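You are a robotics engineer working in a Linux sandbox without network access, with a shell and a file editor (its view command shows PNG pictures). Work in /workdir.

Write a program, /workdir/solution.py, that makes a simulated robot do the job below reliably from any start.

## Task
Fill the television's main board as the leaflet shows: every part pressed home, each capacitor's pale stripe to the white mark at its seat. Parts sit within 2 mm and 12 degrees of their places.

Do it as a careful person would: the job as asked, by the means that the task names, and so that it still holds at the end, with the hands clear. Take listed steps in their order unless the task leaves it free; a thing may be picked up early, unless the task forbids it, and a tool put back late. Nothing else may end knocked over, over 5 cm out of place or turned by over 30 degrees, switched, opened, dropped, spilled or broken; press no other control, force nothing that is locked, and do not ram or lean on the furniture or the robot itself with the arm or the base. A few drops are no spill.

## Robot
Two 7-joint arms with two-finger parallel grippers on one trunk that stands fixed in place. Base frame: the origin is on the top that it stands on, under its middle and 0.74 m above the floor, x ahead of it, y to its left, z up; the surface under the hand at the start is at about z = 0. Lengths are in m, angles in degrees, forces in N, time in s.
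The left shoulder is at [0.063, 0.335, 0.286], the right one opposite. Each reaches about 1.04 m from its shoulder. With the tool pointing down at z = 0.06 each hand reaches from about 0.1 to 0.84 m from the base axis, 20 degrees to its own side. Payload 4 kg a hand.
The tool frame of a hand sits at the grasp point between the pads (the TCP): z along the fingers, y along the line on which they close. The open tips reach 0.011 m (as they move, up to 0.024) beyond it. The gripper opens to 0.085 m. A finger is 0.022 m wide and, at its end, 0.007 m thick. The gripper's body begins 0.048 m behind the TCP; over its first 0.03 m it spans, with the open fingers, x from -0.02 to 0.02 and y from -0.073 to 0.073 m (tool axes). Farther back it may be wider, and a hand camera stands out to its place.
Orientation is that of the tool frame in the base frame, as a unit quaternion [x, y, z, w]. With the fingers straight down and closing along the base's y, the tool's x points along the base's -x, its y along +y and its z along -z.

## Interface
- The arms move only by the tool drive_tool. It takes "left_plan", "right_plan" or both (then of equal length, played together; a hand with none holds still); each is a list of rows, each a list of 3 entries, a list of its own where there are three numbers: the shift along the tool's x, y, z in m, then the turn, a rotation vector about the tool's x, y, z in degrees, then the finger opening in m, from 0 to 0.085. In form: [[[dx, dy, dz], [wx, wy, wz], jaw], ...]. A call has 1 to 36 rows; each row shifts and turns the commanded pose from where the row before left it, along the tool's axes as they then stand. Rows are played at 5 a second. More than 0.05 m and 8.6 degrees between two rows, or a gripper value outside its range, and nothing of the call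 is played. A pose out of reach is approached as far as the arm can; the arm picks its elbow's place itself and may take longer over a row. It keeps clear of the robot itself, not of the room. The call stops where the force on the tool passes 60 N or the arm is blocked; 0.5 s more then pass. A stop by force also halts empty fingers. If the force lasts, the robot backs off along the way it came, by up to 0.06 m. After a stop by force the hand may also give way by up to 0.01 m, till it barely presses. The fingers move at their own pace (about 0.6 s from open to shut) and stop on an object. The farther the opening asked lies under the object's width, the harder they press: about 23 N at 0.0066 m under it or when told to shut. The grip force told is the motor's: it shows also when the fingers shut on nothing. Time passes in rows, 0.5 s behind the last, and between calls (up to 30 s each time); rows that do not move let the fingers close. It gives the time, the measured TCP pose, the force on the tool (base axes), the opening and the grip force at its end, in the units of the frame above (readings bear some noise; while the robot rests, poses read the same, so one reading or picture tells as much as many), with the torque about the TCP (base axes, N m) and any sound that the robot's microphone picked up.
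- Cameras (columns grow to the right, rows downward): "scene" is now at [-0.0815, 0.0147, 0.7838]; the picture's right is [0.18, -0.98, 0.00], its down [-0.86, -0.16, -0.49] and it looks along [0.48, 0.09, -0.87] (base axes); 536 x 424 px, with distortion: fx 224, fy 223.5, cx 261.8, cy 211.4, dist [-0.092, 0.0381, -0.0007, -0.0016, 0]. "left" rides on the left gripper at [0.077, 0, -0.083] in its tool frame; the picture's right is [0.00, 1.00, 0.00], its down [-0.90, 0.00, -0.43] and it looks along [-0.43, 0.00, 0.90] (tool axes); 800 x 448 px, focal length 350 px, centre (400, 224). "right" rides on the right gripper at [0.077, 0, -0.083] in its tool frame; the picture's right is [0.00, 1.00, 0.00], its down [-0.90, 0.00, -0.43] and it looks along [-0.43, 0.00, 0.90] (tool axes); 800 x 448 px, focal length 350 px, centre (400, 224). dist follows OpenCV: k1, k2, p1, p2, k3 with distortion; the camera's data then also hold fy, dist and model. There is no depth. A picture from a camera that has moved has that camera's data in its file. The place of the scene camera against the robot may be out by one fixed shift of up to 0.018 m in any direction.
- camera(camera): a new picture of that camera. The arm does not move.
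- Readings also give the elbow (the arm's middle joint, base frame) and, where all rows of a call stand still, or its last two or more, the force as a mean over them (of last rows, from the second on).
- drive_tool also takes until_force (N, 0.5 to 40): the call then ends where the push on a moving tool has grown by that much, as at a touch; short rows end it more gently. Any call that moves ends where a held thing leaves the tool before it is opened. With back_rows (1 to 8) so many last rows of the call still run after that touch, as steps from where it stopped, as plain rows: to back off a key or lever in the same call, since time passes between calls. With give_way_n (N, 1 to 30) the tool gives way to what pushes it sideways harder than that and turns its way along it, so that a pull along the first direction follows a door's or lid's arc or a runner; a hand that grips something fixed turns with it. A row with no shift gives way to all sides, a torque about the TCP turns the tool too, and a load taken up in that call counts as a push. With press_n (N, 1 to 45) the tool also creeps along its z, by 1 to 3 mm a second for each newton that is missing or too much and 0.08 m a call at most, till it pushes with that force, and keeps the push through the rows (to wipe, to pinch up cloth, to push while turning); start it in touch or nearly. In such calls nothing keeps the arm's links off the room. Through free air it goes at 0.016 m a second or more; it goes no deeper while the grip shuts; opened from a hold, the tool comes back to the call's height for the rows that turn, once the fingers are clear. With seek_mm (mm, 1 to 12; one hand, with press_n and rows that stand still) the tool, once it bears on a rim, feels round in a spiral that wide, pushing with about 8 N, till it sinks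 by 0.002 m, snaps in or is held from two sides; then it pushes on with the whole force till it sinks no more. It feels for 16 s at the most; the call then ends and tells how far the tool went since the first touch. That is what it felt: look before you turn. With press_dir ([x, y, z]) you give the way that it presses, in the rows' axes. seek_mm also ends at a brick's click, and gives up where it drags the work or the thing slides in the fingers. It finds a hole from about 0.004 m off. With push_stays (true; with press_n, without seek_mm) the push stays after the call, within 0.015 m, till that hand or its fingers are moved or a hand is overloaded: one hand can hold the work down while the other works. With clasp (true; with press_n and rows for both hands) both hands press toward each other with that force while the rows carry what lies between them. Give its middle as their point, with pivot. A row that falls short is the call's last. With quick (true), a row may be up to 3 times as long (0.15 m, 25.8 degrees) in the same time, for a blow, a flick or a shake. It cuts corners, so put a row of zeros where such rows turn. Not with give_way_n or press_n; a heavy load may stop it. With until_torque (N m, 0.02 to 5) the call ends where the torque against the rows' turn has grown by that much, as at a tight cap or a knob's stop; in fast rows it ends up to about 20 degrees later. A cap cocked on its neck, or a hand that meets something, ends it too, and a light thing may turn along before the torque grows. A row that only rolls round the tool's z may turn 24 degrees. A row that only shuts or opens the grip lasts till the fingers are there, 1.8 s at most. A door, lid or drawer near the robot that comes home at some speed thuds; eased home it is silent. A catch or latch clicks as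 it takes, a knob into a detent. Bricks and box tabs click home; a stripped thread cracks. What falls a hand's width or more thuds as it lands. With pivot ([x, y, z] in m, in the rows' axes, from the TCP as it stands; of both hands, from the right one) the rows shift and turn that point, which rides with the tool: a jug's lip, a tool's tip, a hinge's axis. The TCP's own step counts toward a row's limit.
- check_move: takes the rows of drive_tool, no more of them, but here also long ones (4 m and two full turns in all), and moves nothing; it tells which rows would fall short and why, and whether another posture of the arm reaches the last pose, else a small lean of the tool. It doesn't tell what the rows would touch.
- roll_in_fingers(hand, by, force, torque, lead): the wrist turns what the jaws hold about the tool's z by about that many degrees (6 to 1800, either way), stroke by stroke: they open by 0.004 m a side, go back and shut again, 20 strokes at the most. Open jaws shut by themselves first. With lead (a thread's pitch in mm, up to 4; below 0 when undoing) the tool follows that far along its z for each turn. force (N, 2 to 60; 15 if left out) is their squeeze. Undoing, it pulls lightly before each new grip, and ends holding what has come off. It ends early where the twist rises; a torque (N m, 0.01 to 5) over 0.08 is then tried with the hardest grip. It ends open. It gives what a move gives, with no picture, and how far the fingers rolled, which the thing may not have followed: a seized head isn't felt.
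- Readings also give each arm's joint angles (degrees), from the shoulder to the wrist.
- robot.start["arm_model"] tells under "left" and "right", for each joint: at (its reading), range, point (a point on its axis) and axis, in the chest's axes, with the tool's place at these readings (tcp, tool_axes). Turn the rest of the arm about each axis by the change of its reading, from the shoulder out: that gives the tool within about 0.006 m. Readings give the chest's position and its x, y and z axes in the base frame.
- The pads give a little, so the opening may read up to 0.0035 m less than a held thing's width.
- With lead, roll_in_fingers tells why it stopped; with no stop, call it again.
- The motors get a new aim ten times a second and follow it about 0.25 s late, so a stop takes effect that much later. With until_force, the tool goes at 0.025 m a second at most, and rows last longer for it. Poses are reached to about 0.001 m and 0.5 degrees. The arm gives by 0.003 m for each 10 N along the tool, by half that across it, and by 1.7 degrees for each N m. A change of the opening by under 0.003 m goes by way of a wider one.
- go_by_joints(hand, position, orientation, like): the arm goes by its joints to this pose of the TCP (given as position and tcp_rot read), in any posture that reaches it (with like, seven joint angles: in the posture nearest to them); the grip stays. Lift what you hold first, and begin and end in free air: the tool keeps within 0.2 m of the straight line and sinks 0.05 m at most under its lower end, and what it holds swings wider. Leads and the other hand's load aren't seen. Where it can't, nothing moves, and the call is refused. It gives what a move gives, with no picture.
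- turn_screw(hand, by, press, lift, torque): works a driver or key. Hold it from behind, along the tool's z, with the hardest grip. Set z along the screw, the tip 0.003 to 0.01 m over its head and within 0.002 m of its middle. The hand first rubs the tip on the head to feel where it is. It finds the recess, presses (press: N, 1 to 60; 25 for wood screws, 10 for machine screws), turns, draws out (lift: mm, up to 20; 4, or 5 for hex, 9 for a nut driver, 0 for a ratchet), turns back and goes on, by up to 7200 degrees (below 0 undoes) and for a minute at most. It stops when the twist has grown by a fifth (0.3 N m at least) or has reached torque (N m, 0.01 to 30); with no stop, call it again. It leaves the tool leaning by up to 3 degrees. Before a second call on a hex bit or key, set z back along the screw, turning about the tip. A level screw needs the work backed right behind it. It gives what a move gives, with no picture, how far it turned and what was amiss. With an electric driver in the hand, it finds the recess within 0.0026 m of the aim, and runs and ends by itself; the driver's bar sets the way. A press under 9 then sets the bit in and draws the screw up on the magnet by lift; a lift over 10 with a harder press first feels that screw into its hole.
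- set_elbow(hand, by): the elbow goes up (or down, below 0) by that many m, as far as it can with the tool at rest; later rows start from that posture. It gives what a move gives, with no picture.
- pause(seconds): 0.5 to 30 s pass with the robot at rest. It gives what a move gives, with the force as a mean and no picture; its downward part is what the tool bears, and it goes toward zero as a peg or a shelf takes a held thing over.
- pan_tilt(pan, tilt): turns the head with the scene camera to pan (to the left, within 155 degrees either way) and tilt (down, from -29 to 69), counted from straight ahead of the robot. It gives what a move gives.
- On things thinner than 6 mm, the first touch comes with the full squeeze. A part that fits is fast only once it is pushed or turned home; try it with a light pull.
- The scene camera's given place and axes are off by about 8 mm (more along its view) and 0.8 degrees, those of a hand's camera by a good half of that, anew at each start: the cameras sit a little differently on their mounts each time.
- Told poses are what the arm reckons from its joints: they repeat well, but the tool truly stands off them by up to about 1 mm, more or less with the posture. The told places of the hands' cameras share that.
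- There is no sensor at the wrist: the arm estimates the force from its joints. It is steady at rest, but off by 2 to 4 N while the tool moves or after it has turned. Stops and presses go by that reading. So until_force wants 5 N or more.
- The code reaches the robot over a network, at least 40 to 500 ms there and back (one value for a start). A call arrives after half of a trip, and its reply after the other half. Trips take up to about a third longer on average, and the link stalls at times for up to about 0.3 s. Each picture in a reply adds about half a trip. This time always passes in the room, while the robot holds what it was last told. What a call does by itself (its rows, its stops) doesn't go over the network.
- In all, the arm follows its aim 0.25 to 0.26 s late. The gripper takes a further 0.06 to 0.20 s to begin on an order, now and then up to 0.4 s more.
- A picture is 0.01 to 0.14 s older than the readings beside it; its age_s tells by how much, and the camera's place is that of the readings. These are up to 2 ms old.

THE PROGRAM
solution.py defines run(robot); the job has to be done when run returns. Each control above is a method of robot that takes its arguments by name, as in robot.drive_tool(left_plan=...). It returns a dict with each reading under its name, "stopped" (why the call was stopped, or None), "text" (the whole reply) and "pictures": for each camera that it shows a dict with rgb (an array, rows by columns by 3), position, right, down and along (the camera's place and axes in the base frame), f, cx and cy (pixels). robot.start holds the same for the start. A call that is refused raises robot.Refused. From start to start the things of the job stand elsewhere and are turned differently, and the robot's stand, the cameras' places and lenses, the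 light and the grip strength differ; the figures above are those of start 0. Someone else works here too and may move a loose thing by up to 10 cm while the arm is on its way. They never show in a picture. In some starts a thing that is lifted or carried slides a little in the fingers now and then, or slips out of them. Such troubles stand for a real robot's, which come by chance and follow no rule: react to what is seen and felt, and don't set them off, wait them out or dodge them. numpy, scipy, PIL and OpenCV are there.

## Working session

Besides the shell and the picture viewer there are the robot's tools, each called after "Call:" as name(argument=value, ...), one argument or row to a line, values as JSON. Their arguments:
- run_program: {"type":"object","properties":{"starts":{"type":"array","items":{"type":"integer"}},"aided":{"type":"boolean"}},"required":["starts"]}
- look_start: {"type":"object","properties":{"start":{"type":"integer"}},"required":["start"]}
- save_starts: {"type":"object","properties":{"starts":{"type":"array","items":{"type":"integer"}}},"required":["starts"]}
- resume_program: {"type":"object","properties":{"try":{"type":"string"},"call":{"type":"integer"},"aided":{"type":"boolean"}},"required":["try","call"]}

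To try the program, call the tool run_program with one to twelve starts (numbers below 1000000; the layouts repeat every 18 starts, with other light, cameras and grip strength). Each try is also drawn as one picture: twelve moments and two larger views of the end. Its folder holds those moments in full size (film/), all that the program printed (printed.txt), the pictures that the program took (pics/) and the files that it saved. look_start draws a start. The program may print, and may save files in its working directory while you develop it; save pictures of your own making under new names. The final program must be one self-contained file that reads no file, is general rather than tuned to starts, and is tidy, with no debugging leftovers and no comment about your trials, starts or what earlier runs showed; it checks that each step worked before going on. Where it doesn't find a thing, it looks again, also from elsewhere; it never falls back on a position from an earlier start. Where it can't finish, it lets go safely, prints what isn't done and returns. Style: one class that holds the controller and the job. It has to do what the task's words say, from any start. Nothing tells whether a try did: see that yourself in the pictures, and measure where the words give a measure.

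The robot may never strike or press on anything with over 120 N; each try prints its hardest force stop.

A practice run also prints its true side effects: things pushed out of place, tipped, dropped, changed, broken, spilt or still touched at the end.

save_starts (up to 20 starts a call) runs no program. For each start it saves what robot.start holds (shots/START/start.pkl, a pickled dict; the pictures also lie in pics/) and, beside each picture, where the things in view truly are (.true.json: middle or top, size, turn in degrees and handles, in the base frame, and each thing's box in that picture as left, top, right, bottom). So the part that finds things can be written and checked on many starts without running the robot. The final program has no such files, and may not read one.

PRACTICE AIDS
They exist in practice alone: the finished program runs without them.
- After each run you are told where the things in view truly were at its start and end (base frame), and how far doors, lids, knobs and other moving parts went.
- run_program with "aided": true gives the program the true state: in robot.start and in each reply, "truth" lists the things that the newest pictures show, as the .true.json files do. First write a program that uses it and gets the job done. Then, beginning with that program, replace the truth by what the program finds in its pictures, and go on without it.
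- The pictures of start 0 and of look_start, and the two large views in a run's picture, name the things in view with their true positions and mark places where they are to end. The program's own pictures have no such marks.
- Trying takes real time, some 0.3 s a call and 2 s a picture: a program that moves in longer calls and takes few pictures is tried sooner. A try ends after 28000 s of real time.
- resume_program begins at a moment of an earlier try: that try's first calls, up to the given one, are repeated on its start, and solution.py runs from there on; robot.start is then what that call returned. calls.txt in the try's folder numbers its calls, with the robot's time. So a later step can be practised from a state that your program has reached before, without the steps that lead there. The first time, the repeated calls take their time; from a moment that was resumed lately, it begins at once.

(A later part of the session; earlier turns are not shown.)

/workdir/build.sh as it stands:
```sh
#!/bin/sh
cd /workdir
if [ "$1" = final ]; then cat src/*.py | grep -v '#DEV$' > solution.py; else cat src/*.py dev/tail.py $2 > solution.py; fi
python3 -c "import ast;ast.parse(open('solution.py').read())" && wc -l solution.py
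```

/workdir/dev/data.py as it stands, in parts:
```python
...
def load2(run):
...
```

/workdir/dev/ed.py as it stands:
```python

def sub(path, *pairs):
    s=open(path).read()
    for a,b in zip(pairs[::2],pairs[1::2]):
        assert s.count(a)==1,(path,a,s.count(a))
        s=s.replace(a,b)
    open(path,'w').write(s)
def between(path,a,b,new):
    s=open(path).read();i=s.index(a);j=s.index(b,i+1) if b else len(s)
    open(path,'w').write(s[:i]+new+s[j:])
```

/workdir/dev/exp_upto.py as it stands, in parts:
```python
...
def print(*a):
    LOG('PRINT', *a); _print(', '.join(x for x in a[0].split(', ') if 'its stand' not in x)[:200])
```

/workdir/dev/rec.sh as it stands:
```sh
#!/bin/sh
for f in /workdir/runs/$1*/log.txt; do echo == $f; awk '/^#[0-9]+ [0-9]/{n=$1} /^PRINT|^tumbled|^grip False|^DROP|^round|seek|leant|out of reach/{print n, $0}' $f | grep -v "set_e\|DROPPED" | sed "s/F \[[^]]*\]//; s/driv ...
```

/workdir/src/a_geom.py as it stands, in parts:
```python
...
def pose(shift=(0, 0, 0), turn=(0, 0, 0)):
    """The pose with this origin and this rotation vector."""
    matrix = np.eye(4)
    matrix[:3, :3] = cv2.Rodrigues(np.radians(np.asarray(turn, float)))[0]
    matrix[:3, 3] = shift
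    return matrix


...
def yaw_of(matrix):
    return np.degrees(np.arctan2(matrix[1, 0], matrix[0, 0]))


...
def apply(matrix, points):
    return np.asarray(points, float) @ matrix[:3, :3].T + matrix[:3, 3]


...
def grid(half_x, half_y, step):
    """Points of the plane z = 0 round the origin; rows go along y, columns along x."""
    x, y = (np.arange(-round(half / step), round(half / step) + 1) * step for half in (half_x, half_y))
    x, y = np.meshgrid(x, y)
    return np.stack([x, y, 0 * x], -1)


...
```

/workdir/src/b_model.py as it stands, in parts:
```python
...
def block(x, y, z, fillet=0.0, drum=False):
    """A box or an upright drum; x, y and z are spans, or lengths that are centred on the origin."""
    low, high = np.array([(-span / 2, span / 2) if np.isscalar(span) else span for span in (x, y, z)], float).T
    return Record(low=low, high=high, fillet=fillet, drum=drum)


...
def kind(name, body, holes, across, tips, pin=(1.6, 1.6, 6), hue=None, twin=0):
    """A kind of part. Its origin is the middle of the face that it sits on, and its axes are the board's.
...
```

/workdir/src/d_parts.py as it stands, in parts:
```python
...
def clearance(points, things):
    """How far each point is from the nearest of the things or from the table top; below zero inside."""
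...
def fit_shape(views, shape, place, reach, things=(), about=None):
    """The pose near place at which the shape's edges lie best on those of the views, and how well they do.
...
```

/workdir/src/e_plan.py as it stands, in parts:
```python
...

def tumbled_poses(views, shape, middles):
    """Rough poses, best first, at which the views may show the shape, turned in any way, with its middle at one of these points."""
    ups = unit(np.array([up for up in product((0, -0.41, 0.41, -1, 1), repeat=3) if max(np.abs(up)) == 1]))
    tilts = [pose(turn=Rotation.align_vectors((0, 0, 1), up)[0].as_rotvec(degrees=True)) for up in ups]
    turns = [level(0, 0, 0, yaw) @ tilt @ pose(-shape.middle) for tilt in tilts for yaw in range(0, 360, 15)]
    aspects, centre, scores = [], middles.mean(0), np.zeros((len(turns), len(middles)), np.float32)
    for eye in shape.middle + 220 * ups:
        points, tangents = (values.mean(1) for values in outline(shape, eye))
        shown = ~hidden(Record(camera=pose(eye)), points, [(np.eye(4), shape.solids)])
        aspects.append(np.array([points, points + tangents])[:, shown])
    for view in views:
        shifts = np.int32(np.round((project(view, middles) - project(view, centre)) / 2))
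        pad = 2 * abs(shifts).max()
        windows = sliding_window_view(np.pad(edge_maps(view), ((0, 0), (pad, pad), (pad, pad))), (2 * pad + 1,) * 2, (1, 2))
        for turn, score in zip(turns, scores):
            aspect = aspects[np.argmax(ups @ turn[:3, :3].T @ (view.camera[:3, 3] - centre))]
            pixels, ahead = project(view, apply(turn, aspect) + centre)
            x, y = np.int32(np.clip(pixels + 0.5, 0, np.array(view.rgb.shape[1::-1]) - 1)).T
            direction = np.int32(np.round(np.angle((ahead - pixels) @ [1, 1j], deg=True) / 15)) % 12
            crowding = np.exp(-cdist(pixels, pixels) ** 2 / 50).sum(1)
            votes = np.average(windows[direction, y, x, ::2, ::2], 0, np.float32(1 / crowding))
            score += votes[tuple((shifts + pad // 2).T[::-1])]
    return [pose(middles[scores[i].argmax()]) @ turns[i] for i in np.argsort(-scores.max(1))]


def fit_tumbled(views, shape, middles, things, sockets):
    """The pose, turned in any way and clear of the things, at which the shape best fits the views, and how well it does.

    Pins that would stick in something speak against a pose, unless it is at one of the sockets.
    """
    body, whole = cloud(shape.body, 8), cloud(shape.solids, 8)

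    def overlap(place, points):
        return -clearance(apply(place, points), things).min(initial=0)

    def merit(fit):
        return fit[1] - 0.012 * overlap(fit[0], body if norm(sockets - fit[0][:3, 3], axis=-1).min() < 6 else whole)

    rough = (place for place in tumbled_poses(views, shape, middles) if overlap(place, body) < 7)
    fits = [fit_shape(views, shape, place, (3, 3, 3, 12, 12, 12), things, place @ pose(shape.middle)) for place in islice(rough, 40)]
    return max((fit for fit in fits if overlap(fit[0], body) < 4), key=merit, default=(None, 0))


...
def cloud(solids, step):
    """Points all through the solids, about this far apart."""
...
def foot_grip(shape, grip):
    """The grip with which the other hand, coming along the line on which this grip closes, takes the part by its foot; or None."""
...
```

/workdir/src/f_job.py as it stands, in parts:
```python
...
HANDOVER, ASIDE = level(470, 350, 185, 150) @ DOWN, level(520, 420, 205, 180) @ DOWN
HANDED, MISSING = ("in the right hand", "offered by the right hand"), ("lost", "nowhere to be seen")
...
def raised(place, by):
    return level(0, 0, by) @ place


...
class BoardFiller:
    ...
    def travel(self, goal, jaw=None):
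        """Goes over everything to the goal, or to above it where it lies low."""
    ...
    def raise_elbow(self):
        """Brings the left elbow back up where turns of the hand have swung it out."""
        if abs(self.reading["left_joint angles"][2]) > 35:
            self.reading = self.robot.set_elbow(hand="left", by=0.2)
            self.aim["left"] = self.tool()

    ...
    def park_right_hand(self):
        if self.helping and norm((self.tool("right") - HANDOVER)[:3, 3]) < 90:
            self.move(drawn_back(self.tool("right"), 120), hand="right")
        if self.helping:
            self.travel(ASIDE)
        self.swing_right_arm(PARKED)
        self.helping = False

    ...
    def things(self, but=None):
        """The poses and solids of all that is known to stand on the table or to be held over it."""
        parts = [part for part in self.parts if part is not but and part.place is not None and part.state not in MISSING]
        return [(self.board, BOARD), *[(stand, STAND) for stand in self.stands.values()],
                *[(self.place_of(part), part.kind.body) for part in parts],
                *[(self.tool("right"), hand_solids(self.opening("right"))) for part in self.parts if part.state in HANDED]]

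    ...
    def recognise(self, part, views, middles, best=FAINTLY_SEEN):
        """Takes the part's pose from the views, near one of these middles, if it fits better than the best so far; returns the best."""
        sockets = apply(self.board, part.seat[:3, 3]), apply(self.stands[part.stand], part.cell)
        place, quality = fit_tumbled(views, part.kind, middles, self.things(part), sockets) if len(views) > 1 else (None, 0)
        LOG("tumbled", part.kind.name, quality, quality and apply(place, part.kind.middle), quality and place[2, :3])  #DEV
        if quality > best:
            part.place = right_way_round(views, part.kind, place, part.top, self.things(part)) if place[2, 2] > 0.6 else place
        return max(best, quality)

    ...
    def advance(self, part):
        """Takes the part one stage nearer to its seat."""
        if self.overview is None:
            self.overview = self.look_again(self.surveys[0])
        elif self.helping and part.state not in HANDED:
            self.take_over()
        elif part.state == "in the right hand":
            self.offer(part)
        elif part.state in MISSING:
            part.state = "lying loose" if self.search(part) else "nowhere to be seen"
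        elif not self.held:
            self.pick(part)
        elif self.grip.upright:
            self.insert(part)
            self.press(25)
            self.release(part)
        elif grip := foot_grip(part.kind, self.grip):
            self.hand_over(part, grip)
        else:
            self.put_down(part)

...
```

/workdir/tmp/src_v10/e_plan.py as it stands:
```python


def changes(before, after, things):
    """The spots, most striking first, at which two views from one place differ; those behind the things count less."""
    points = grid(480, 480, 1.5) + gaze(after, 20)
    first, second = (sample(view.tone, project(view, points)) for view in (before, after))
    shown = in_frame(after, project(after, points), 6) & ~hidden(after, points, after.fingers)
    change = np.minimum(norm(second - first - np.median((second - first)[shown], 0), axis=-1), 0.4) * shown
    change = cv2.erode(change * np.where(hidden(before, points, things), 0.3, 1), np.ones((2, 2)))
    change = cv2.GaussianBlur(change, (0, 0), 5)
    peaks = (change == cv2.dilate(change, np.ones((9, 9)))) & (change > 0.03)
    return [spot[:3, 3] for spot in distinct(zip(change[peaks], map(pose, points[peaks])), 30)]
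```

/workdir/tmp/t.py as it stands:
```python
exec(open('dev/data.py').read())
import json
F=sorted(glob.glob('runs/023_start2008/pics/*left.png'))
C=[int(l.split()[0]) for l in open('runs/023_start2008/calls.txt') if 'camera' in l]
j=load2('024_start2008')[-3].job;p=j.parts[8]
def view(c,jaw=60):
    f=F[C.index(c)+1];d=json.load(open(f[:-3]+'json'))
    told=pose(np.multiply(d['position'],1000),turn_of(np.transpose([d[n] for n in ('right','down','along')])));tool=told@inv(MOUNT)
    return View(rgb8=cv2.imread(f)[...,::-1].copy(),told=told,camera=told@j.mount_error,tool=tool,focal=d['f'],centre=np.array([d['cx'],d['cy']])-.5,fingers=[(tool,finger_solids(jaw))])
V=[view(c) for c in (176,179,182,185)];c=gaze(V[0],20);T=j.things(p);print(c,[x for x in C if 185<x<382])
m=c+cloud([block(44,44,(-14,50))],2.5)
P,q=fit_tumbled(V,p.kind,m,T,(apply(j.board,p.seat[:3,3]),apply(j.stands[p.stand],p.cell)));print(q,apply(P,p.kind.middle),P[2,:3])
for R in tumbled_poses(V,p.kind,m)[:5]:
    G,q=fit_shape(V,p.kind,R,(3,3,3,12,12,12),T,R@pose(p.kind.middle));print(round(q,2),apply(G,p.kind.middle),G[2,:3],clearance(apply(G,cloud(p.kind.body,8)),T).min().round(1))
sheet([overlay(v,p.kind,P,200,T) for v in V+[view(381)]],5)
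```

```bash
cd /workdir && cp -r src tmp/src_final_v1 && cat > tmp/e.py <<'E'
exec(open('dev/ed.py').read())
sub('src/e_plan.py',
'''def tumbled_poses(views, shape, middles):
    """Rough poses, best first, at which the views may show the shape, turned in any way, with its middle at one of these points."""
''','''def tumbled_poses(views, shape, middles, possible):
    """Rough poses, best first, at which the views may show the shape, turned in any way, with its middle at one of these points.

    A turn whose best pose is not possible is tried again higher up.
    """
''',
'''    return [pose(middles[scores[i].argmax()]) @ turns[i] for i in np.argsort(-scores.max(1))]
''','''    best = scores.max(1)
    while best[i := best.argmax()] > 0:
        middle = middles[scores[i].argmax()]
        if possible(place := pose(middle) @ turns[i]):
            yield place
            scores[i] = 0
        scores[i, middles[:, 2] < middle[2] + 1] = 0
        best[i] = scores[i].max()
''',
'''    Pins that would stick in something speak against a pose, unless it is at one of the sockets.
''','''    Pins that would stick in something speak against a pose, unless it is at one of the sockets, which are poses as well.
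''',
'''        return fit[1] - 0.012 * overlap(fit[0], body if norm(sockets - fit[0][:3, 3], axis=-1).min() < 6 else whole)

    rough = (place for place in tumbled_poses(views, shape, middles) if overlap(place, body) < 7)
    fits = [fit_shape(views, shape, place, (3, 3, 3, 12, 12, 12), things, place @ pose(shape.middle)) for place in islice(rough, 40)]
''','''        return fit[1] - 0.012 * overlap(fit[0], body if any(norm((socket - fit[0])[:3, 3]) < 6 for socket in sockets) else whole)

    rough = [*islice(tumbled_poses(views, shape, middles, lambda place: overlap(place, body) < 7), 40),
             *[socket for socket in sockets if norm(middles - apply(socket, shape.middle), axis=-1).min() < 15]]
    fits = [fit_shape(views, shape, place, (3, 3, 3, 12, 12, 12), things, place @ pose(shape.middle)) for place in rough]
''')
sub('src/f_job.py',
'''        sockets = apply(self.board, part.seat[:3, 3]), apply(self.stands[part.stand], part.cell)
''','''        sockets = [raised(place, 2) for place in (self.board @ part.seat, self.stands[part.stand] @ pose(part.cell))]
''')
E
python3 tmp/e.py && cat > dev/bench.py <<'E'
exec(open('/workdir/dev/data.py').read())
import os
new_fit=fit_tumbled
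G=dict(globals());exec(open('tmp/src_final_v1/e_plan.py').read(),G);old_fit=G['fit_tumbled']
def cases(runs):
    for f in runs:
        run=f.split('/')[-2];V=None;spot=None;last=None
        for l in open(f):
            if l.startswith('spot'): spot=np.array([float(a) for a in re.findall(r'-?\d+\.?\d*',l)]);pics=[];
            elif m:=re.match(r'#\d+ picture (\d+)',l):
                if spot is not None: pics.append(int(m[1]))
            elif l.startswith('tumbled') and spot is not None:
                V=V or load2(run)
                if len(pics)>1:
                    j=V[pics[-1]].job;name=l[8:].split(' 0')[0]
                    p=[p for p in j.parts if p.kind.name==name and p.state in MISSING][-1]
                    known=any(norm(apply(P,p.kind.middle)[:2]-spot[:2])<.1 for P in (p.place,p.taken_from) if P is not None)
                    eye=np.r_[spot[:2],500] if known else [v for v in V[:pics[0]] if v.camera[2,3]>380][-1].camera[:3,3]
                    spread = grid(*[10 + p.kind.height / 4] * 2, 2).reshape(-1, 3)
                    m=np.concatenate([eye + (spot - eye) * (z - eye[2]) / (spot - eye)[2] + spread for z in range(4, 72, 3)])
                    yield run,pics,[V[i] for i in pics[-4:]],j,p,m
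                spot=None
if __name__=='__main__':
    runs=sorted(glob.glob('runs/01[89]*/log.txt')+glob.glob('runs/02[01]*/log.txt'))[int(sys.argv[1])::2]
    for run,pics,W,j,p,m in cases(runs):
        T=j.things(p);S=(j.board@p.seat,j.stands[p.stand]@pose(p.cell))
        t0=time.time();A,a=old_fit(W,p.kind,m,T,[s[:3,3] for s in S]);t1=time.time();B,b=new_fit(W,p.kind,m,T,[raised(s,2) for s in S]);t2=time.time()
        same=A is not None and B is not None and norm(A-B)<.5
        print(run,pics[0],p.kind.name,'%.2f %.2f t %.1f %.1f'%(a,b,t1-t0,t2-t1),'SAME' if same else [(apply(X,p.kind.middle).round(),X[2,:3]) for X in (A,B) if X is not None],flush=True)
E
(OMP_NUM_THREADS=1 timeout 560 python3 dev/bench.py 0 > tmp/o1.txt 2>&1 & OMP_NUM_THREADS=1 timeout 560 python3 dev/bench.py 1 > tmp/o2.txt 2>&1; wait); cat tmp/o1.txt tmp/o2.txt | grep -c SAME; cat tmp/o1.txt tmp/o2.txt | grep -v SAME | sed 's/array//g; s/ \+/ /g'
```

```text
34
018_start14 99 heat sink 0.25 0.20 t 17.4 16.1 [(([519., 394., 37.]), ([-0.99, -0.08, -0.13])), (([517., 394., 41.]), ([-1. , 0.09, 0. ]))]
018_start14 103 heat sink 0.21 0.21 t 14.8 14.6 [(([459., 374., 71.]), ([ 0.77, -0.59, -0.24])), (([450., 357., 66.]), ([ 0.25, -0.9 , 0.37]))]
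019_start14 77 tuner can 0.00 0.00 t 12.0 12.2 []
019_start14 82 tuner can 0.27 0.24 t 11.5 10.7 [(([516., 374., 75.]), ([0.15, 0.43, 0.89])), (([532., 378., 74.]), ([-0.42, -0.02, 0.91]))]
018_start3 79 line transformer 0.21 0.00 t 18.8 18.4 [(([185., -69., 71.]), ([ 0.92, -0.08, -0.37]))]
018_start3 83 line transformer 0.33 0.27 t 13.2 12.7 [(([166., -86., 36.]), ([-0.44, 0.9 , 0. ])), (([177., -92., 46.]), ([0.33, 0.89, 0.31]))]
018_start3 87 line transformer 0.23 0.23 t 14.7 15.1 [(([149., -57., 65.]), ([-0.85, -0.36, -0.38])), (([101., -73., 51.]), ([ 0.92, 0.01, -0.4 ]))]
018_start3 91 line transformer 0.27 0.26 t 16.5 18.2 [(([110., -76., 45.]), ([ 0.95, 0. , -0.32])), (([165., -84., 53.]), ([ 0.47, -0.88, -0.04]))]
018_start3 101 line transformer 0.00 0.00 t 15.3 14.7 []
019_start3 11 delay line 0.68 0.68 t 7.0 7.0 [(([353., 233., 39.]), ([-0. , -0.01, 1. ])), (([353., 233., 40.]), ([0. , 0.01, 1. ]))]
```

```bash
cd /workdir && sed -n 1,10p tmp/t.py > tmp/t2.py && cat >> tmp/t2.py <<'E'
m=c+cloud([block(44,44,(-16,52))],2.5)
S=[raised(s,2) for s in (j.board@p.seat,j.stands[p.stand]@pose(p.cell))]
for s in (S,S[1:]):
    P,q=fit_tumbled(V,p.kind,m,T,s);print(q,apply(P,p.kind.middle),P[2,:3])
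E
python3 tmp/t2.py; cat tmp/o1.txt tmp/o2.txt | grep SAME | awk '{printf "%s ", $(NF-4)}'; sh dev/rec.sh 018 110 | grep -i "right hand" | sort | uniq -c | cut -c1-100;  sh dev/rec.sh 019 110 | grep -i "right hand"
```

```text
[426.59 100.62  20.  ] [203, 206, 209, 212, 230, 233, 236, 239, 242, 258, 261, 264, 267, 285, 288, 291, 294, 298, 314, 317, 320, 323, 341, 344, 347, 350, 368, 371, 374, 377, 381]
0.64068407 [420.22  88.43  55.45] [-0.06 -0.02  1.  ]
0.49848783 [422.14  89.22  43.15] [-0.04  0.   -1.  ]
0.62 0.65 0.45 0.59 0.68 0.65 0.66 0.64 0.60 0.32 0.53 0.42 0.35 0.30 0.34 0.34 0.56 0.72 0.68 0.57 0.61 0.21 0.23 0.65 0.59 0.65 0.60 0.57 0.59 0.54 0.68 0.70 0.67 0.56       1 #177 PRINT tuner can: the right hand met something on its way to it
      1 #190 PRINT tuner can: the right hand met something on its way to it
```

```bash
cd /workdir && sed -n 1,10p tmp/t.py > tmp/t2.py && cat >> tmp/t2.py <<'E'
m=c+cloud([block(44,44,(-16,52))],2.5)
body=cloud(p.kind.body,8)
for i,R in enumerate(islice(tumbled_poses(V,p.kind,m,lambda P:-clearance(apply(P,body),T).min(initial=0)<7),120)):
    if i<6 or R[2,2]>.9:
        G,q=fit_shape(V,p.kind,R,(3,3,3,12,12,12),T,R@pose(p.kind.middle));print(i,apply(R,p.kind.middle),R[2,:3],round(yaw_of(R)),round(q,2))
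print(yaw_of(j.board))
E
python3 tmp/t2.py | cut -c1-100
```

```text
[426.59 100.62  20.  ] [203, 206, 209, 212, 230, 233, 236, 239, 242, 258, 261, 264, 267, 285, 288, 2
0 [421.71  90.84  47.71] [0. 0. 1.] 45 0.48
1 [421.71  90.84  47.71] [0. 0. 1.] -135 0.48
2 [419.26  88.39  40.43] [ 0.38  0.   -0.93] 45 0.52
3 [419.26  88.39  40.43] [-0.38  0.   -0.93] -135 0.52
4 [421.71  90.84  45.29] [ 0.  0. -1.] -135 0.5
5 [421.71  90.84  45.29] [ 0.  0. -1.] 45 0.5
6 [414.37  88.39  40.43] [-0.38  0.    0.93] -135 0.5
7 [414.37  88.39  40.43] [0.38 0.   0.93] 45 0.5
18 [411.93  88.39  38.  ] [-0.38  0.    0.93] -150 0.49
19 [411.93  88.39  38.  ] [0.38 0.   0.93] 30 0.5
24 [407.04  78.62  52.57] [0.38 0.   0.93] -135 0.45
25 [407.04  78.62  52.57] [-0.38  0.    0.93] 45 0.45
38 [421.71  90.84  35.57] [0. 0. 1.] 30 0.52
39 [421.71  90.84  35.57] [0. 0. 1.] -150 0.51
48 [421.71  95.73  42.86] [0.   0.38 0.93] 45 0.41
49 [421.71  95.73  42.86] [ 0.   -0.38  0.93] -135 0.41
60 [421.71  88.39  42.86] [0.   0.38 0.93] 30 0.48
61 [421.71  88.39  42.86] [ 0.   -0.38  0.93] -150 0.49
64 [421.71  88.39  42.86] [ 0.   -0.38  0.93] 45 0.53
65 [421.71  88.39  42.86] [0.   0.38 0.93] -135 0.53
88 [421.71  93.28  42.86] [ 0.   -0.38  0.93] 30 0.45
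89 [421.71  93.28  42.86] [0.   0.38 0.93] -150 0.45
102 [424.15  88.39  38.  ] [0. 0. 1.] 60 0.51
103 [424.15  88.39  38.  ] [0. 0. 1.] -120 0.51
-138.5579322862388
```

```bash
cd /workdir && cp tmp/src_final_v1/e_plan.py src/e_plan.py && cat > tmp/e.py <<'E'
exec(open('dev/ed.py').read())
sub('src/e_plan.py',
'''    Pins that would stick in something speak against a pose, unless it is at one of the sockets.
''','''    The sockets are poses at which it may have dropped into holes. Elsewhere, pins that would stick in something speak against a pose.
''',
'''        return fit[1] - 0.012 * overlap(fit[0], body if norm(sockets - fit[0][:3, 3], axis=-1).min() < 6 else whole)

    rough = (place for place in tumbled_poses(views, shape, middles) if overlap(place, body) < 7)
    fits = [fit_shape(views, shape, place, (3, 3, 3, 12, 12, 12), things, place @ pose(shape.middle)) for place in islice(rough, 40)]
''','''        return fit[1] - 0.012 * overlap(fit[0], body if any(norm((socket - fit[0])[:3, 3]) < 6 for socket in sockets) else whole)

    rough = [*islice((place for place in tumbled_poses(views, shape, middles) if overlap(place, body) < 7), 40),
             *(socket for socket in sockets if norm(middles - apply(socket, shape.middle), axis=-1).min() < 15)]
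    fits = [fit_shape(views, shape, place, (3, 3, 3, 12, 12, 12), things, place @ pose(shape.middle)) for place in rough]
''')
sub('src/f_job.py',
'''        self.travel(ASIDE)
        self.raise_elbow()
        roll,''','''        part.state = "held out to the right hand"
        self.travel(ASIDE)
        self.raise_elbow()
        roll,''',
'''        elif grip := foot_grip(part.kind, self.grip):
''','''        elif part.state == "in the hand" and (grip := foot_grip(part.kind, self.grip)):
''')
E
python3 tmp/e.py && ./build.sh final && diff solution.py tmp/final_v1.py | cut -c1-160; awk 'length>135' solution.py | wc -l; sed -n 166,178p runs/023_start2008/calls.txt | cut -c1-100
```

```text
1296 solution.py
569c569
<     The sockets are poses at which it may have dropped into holes. Elsewhere, pins that would stick in something speak against a pose.
---
>     Pins that would stick in something speak against a pose, unless it is at one of the sockets.
577c577
<         return fit[1] - 0.012 * overlap(fit[0], body if any(norm((socket - fit[0])[:3, 3]) < 6 for socket in sockets) else whole)
---
>         return fit[1] - 0.012 * overlap(fit[0], body if norm(sockets - fit[0][:3, 3], axis=-1).min() < 6 else whole)
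579,581c579,580
<     rough = [*islice((place for place in tumbled_poses(views, shape, middles) if overlap(place, body) < 7), 40),
<              *(socket for socket in sockets if norm(middles - apply(socket, shape.middle), axis=-1).min() < 15)]
<     fits = [fit_shape(views, shape, place, (3, 3, 3, 12, 12, 12), things, place @ pose(shape.middle)) for place in rough]
---
>     rough = (place for place in tumbled_poses(views, shape, middles) if overlap(place, body) < 7)
>     fits = [fit_shape(views, shape, place, (3, 3, 3, 12, 12, 12), things, place @ pose(shape.middle)) for place in islice(rough, 40)]
1058c1057
<         sockets = [raised(place, 2) for place in (self.board @ part.seat, self.stands[part.stand] @ pose(part.cell))]
---
>         sockets = apply(self.board, part.seat[:3, 3]), apply(self.stands[part.stand], part.cell)
1149d1147
<         part.state = "held out to the right hand"
1244c1242
<         elif part.state == "in the hand" and (grip := foot_grip(part.kind, self.grip)):
---
>         elif grip := foot_grip(part.kind, self.grip):
2
166 281.4 s check_move
167 281.6 s check_move
168 281.8 s check_move
169 281.9 s check_move
170 282.1 s check_move
171 282.3 s check_move
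172 282.6 s check_move
173 282.7 s check_move
174 282.9 s check_move
175 286.6 s drive_tool
176 286.7 s camera
177 287.0 s check_move
178 290.1 s drive_tool
```

```bash
cd /workdir && cat > tmp/e.py <<'E'
exec(open('dev/ed.py').read())
sub('src/e_plan.py',
'''    The sockets are poses at which it may have dropped into holes. Elsewhere, pins that would stick in something speak against a pose.
''','''    At the sockets its pins may have dropped into holes. Elsewhere, pins that would stick in something speak against a pose.
''')
E
python3 tmp/e.py && ./build.sh final && awk 'length>133{print length": "$0}' solution.py; cp solution.py tmp/final_v2.py
```

```text
1296 solution.py
137:                 points.append(stretches(*z, 8)[..., None] * [0, 0, 1] + [*middle + radius * np.array([np.cos(angle), np.sin(angle)]), 0])
136:         """Takes the part's pose from the views, near one of these middles, if it fits better than the best so far; returns the best."""
```

Call:
run_program(
  starts=[2008],
)

```text
start 2008: the program ran to its end; ended at 541 s after 332 calls; force stops 0; side effects: none; picture: runs/026_start2008/film.png
truly, at the start (base frame, m): main board middle [0.303, 0.057, 0.015], turned -139.0 degrees; fuse carrier middle [0.094, -0.043, 0.018], turned -135.0 degrees; fuse carrier middle [0.049, -0.185, 0.018], turned -135.0 degrees; coil can middle [0.411, 0.26, 0.021], turned -139.0 degrees; coil can middle [0.505, 0.252, 0.021], turned -139.0 degrees; relay middle [0.047, -0.09, 0.021], turned -135.0 degrees; delay line middle [0.511, 0.346, 0.024], turned -139.0 degrees; short capacitor middle [0.142, -0.091, 0.025], turned -135.0 degrees; short capacitor middle [0.001, -0.136, 0.025], turned -135.0 degrees; yellow signal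 card middle [0.5, 0.157, 0.031], turned -139.0 degrees; blue signal card middle [0.555, 0.295, 0.031], turned -139.0 degrees; red signal card middle [0.55, 0.2, 0.031], turned -139.0 degrees; green signal card middle [0.455, 0.209, 0.031], turned -139.0 degrees; tall capacitor middle [0.095, -0.138, 0.03], turned -135.0 degrees; tall capacitor middle [0.19, -0.139, 0.03], turned -135.0 degrees; tuner can middle [0.461, 0.303, 0.035], turned -139.0 degrees
truly, at the end (base frame, m): main board middle [0.303, 0.057, 0.015], turned -139.0 degrees; fuse carrier middle [0.203, 0.051, 0.025], turned -139.0 degrees; fuse carrier middle [0.177, 0.028, 0.025], turned -139.0 degrees; coil can middle [0.297, 0.063, 0.028], turned -139.0 degrees; coil can middle [0.324, 0.087, 0.028], turned -139.0 degrees; relay middle [0.297, 0.134, 0.028], turned -139.0 degrees; delay line middle [0.337, 0.169, 0.031], turned -139.0 degrees; short capacitor middle [0.265, 0.103, 0.032], turned -139.0 degrees; short capacitor middle [0.234, 0.076, 0.032], turned -139.0 degrees; yellow signal card middle [0.423, 0.09, 0.048], turned -139.0 degrees; blue signal card middle [0.397, 0.067, 0.048], turned -139.0 degrees; red signal card middle [0.372, 0.045, 0.048], turned -139.0 degrees; green signal card middle [0.346, 0.022, 0.048], turned -139.0 degrees; tall capacitor middle [0.258, 0.028, 0.037], turned -139.0 degrees; tall capacitor middle [0.222, -0.004, 0.037], turned -139.0 degrees; tuner can middle [0.369, 0.127, 0.042], turned -139.0 degrees
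relay: it slipped out of the fingers
relay: the arm was stopped on its way
All parts are pressed home.
```

```bash
cd /workdir && ls runs/026_start2008; awk 'NF>4' runs/026_start2008/calls.txt | head; awk '$1>=80 && $1<=175 && $4!="check_move"{printf "%s:%s:%s ", $1,$2,substr($4,1,3)}' runs/026_start2008/calls.txt
```

```text
calls.txt
film
film.png
pics
printed.txt
solution.py
80:140.3:dri 81:142.1:dri 82:143.8:dri 83:145.4:dri 84:146.9:dri 85:148.3:dri 86:148.5:cam 87:151.3:dri 88:151.5:cam 90:155.1:dri 91:155.3:cam 92:159.1:dri 93:160.4:dri 94:163.4:dri 95:164.2:dri 96:167.5:dri 97:167.6:cam 112:175.7:dri 113:175.8:cam 115:179.2:dri 116:179.3:cam 118:182.6:dri 119:182.8:cam 121:186.1:dri 122:186.2:cam 124:196.3:dri 125:196.5:cam 126:199.6:dri 127:200.9:dri 128:202.5:dri 129:202.7:cam 130:206.6:dri 131:208.2:dri 132:209.9:dri 133:211.6:dri 134:213.1:dri 135:214.5:dri 136:214.7:cam 137:218.6:dri 138:218.8:cam 140:222.4:dri 141:222.6:cam 142:226.4:dri 143:227.7:dri 144:230.2:dri 145:230.3:cam 146:234.2:dri 147:236.1:dri 148:237.8:dri 149:239.5:dri 150:241.0:dri 151:242.5:dri 152:242.6:cam 153:246.6:dri 154:246.7:cam 156:250.3:dri 157:250.5:cam 158:254.3:dri 159:255.6:dri 160:258.0:dri 161:258.2:cam 162:262.1:dri 163:263.9:dri 164:265.5:dri 165:267.2:dri 166:268.7:dri 167:270.1:dri 168:270.3:cam 169:274.2:dri 170:274.4:cam 172:278.0:dri 173:278.2:cam 174:281.9:dri 175:283.2:dri 
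```

View /workdir/runs/026_start2008/film.png

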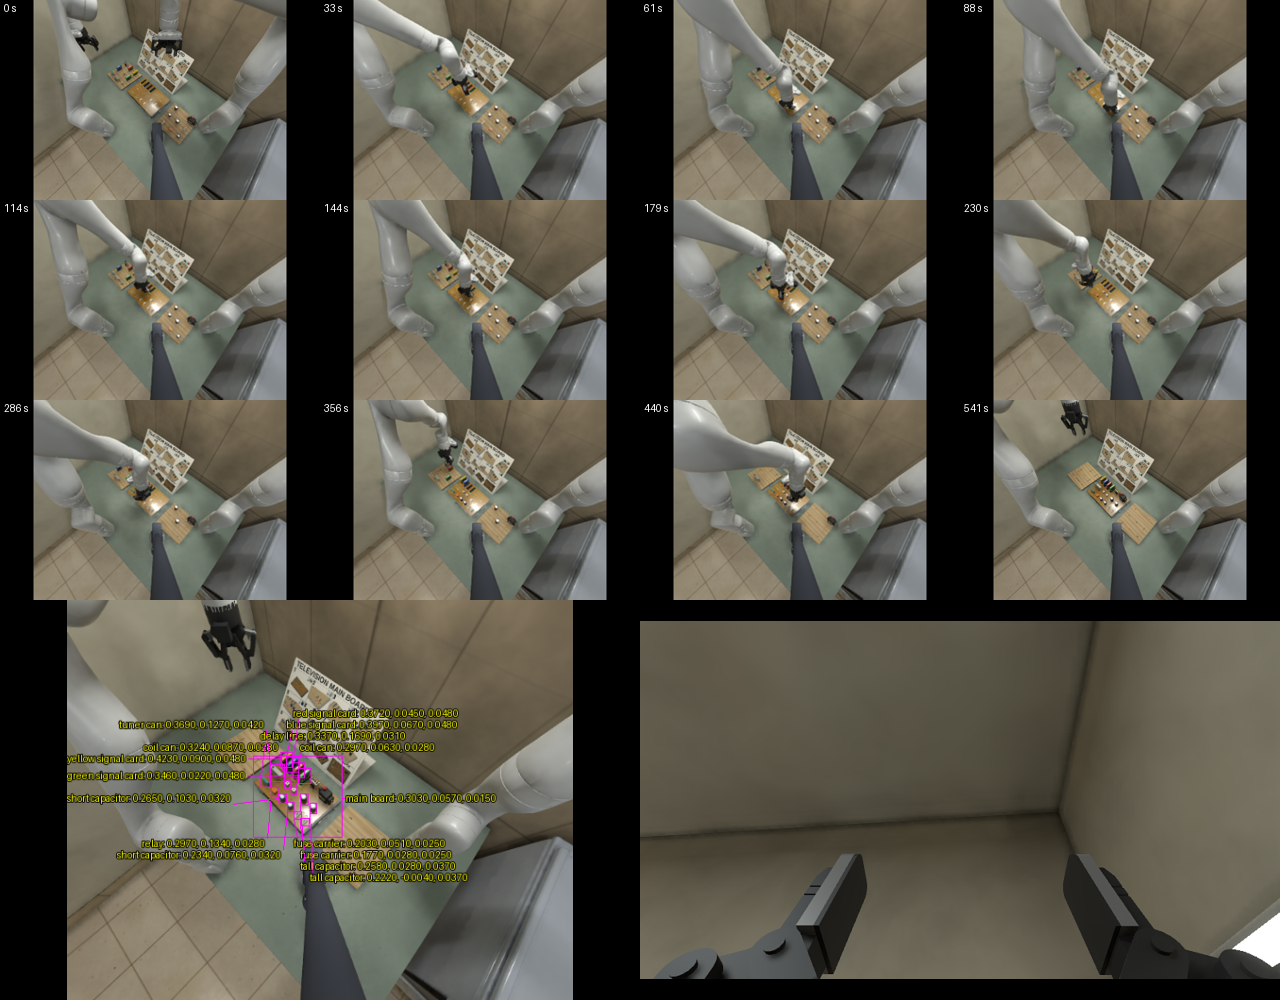

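```bash
cd /workdir && cat > solution.py <<'E'
def run(robot):
    print(robot.start["stopped"], robot.start["left_contact_force"], robot.start["left_width"], robot.start["left_position"])
E
```

```text
(no output)
```

Call:
resume_program(
  try="026_start2008",
  call=95,
)

```text
start 2008: the program ran to its end; ended at 164 s after 0 calls; force stops 0; side effects: none; picture: runs/027_start2008/film.png
truly, at the start (base frame, m): main board middle [0.303, 0.057, 0.015], turned -139.0 degrees; fuse carrier middle [0.094, -0.043, 0.018], turned -135.0 degrees; fuse carrier middle [0.049, -0.185, 0.018], turned -135.0 degrees; coil can middle [0.411, 0.26, 0.021], turned -139.0 degrees; coil can middle [0.505, 0.252, 0.021], turned -139.0 degrees; relay middle [0.047, -0.09, 0.021], turned -135.0 degrees; delay line middle [0.511, 0.346, 0.024], turned -139.0 degrees; short capacitor middle [0.142, -0.091, 0.025], turned -135.0 degrees; short capacitor middle [0.001, -0.136, 0.025], turned -135.0 degrees; yellow signal card middle [0.5, 0.157, 0.031], turned -139.0 degrees; blue signal card middle [0.555, 0.295, 0.031], turned -139.0 degrees; red signal card middle [0.55, 0.2, 0.031], turned -139.0 degrees; green signal card middle [0.455, 0.209, 0.031], turned -139.0 degrees; tall capacitor middle [0.095, -0.138, 0.03], turned -135.0 degrees; tall capacitor middle [0.19, -0.139, 0.03], turned -135.0 degrees; tuner can middle [0.461, 0.303, 0.035], turned -139.0 degrees
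truly, at the end (base frame, m): main board middle [0.303, 0.057, 0.015], turned -139.0 degrees; fuse carrier middle [0.203, 0.051, 0.025], turned -139.0 degrees; fuse carrier middle [0.177, 0.028, 0.025], turned -139.0 degrees; coil can middle [0.297, 0.063, 0.028], turned -139.0 degrees; coil can middle [0.324, 0.087, 0.028], turned -139.0 degrees; relay middle [0.26, 0.099, 0.034], turned -138.0 degrees; delay line middle [0.51, 0.346, 0.024], turned -139.0 degrees; short capacitor middle [0.143, -0.09, 0.025], turned -135.0 degrees; short capacitor middle [0.001, -0.135, 0.025], turned -135.0 degrees; yellow signal card middle [0.499, 0.157, 0.031], turned -139.0 degrees; blue signal card middle [0.555, 0.295, 0.031], turned -139.0 degrees; red signal card middle [0.549, 0.2, 0.031], turned -139.0 degrees; green signal card middle [0.455, 0.208, 0.031], turned -139.0 degrees; tall capacitor middle [0.096, -0.137, 0.03], turned -135.0 degrees; tall capacitor middle [0.191, -0.139, 0.03], turned -135.0 degrees; tuner can middle [0.46, 0.303, 0.035], turned -139.0 degrees
stopped in row 1 (left hand): the held thing left the tool; the commanded pose is now the measured one [-0.8, -0.7, -0.5] 0.0 [0.2964, 0.1329, 0.1255]
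```

```bash
cd /workdir && ./build.sh final && cmp solution.py tmp/final_v2.py && echo restored
```

```text
1296 solution.py
restored
```

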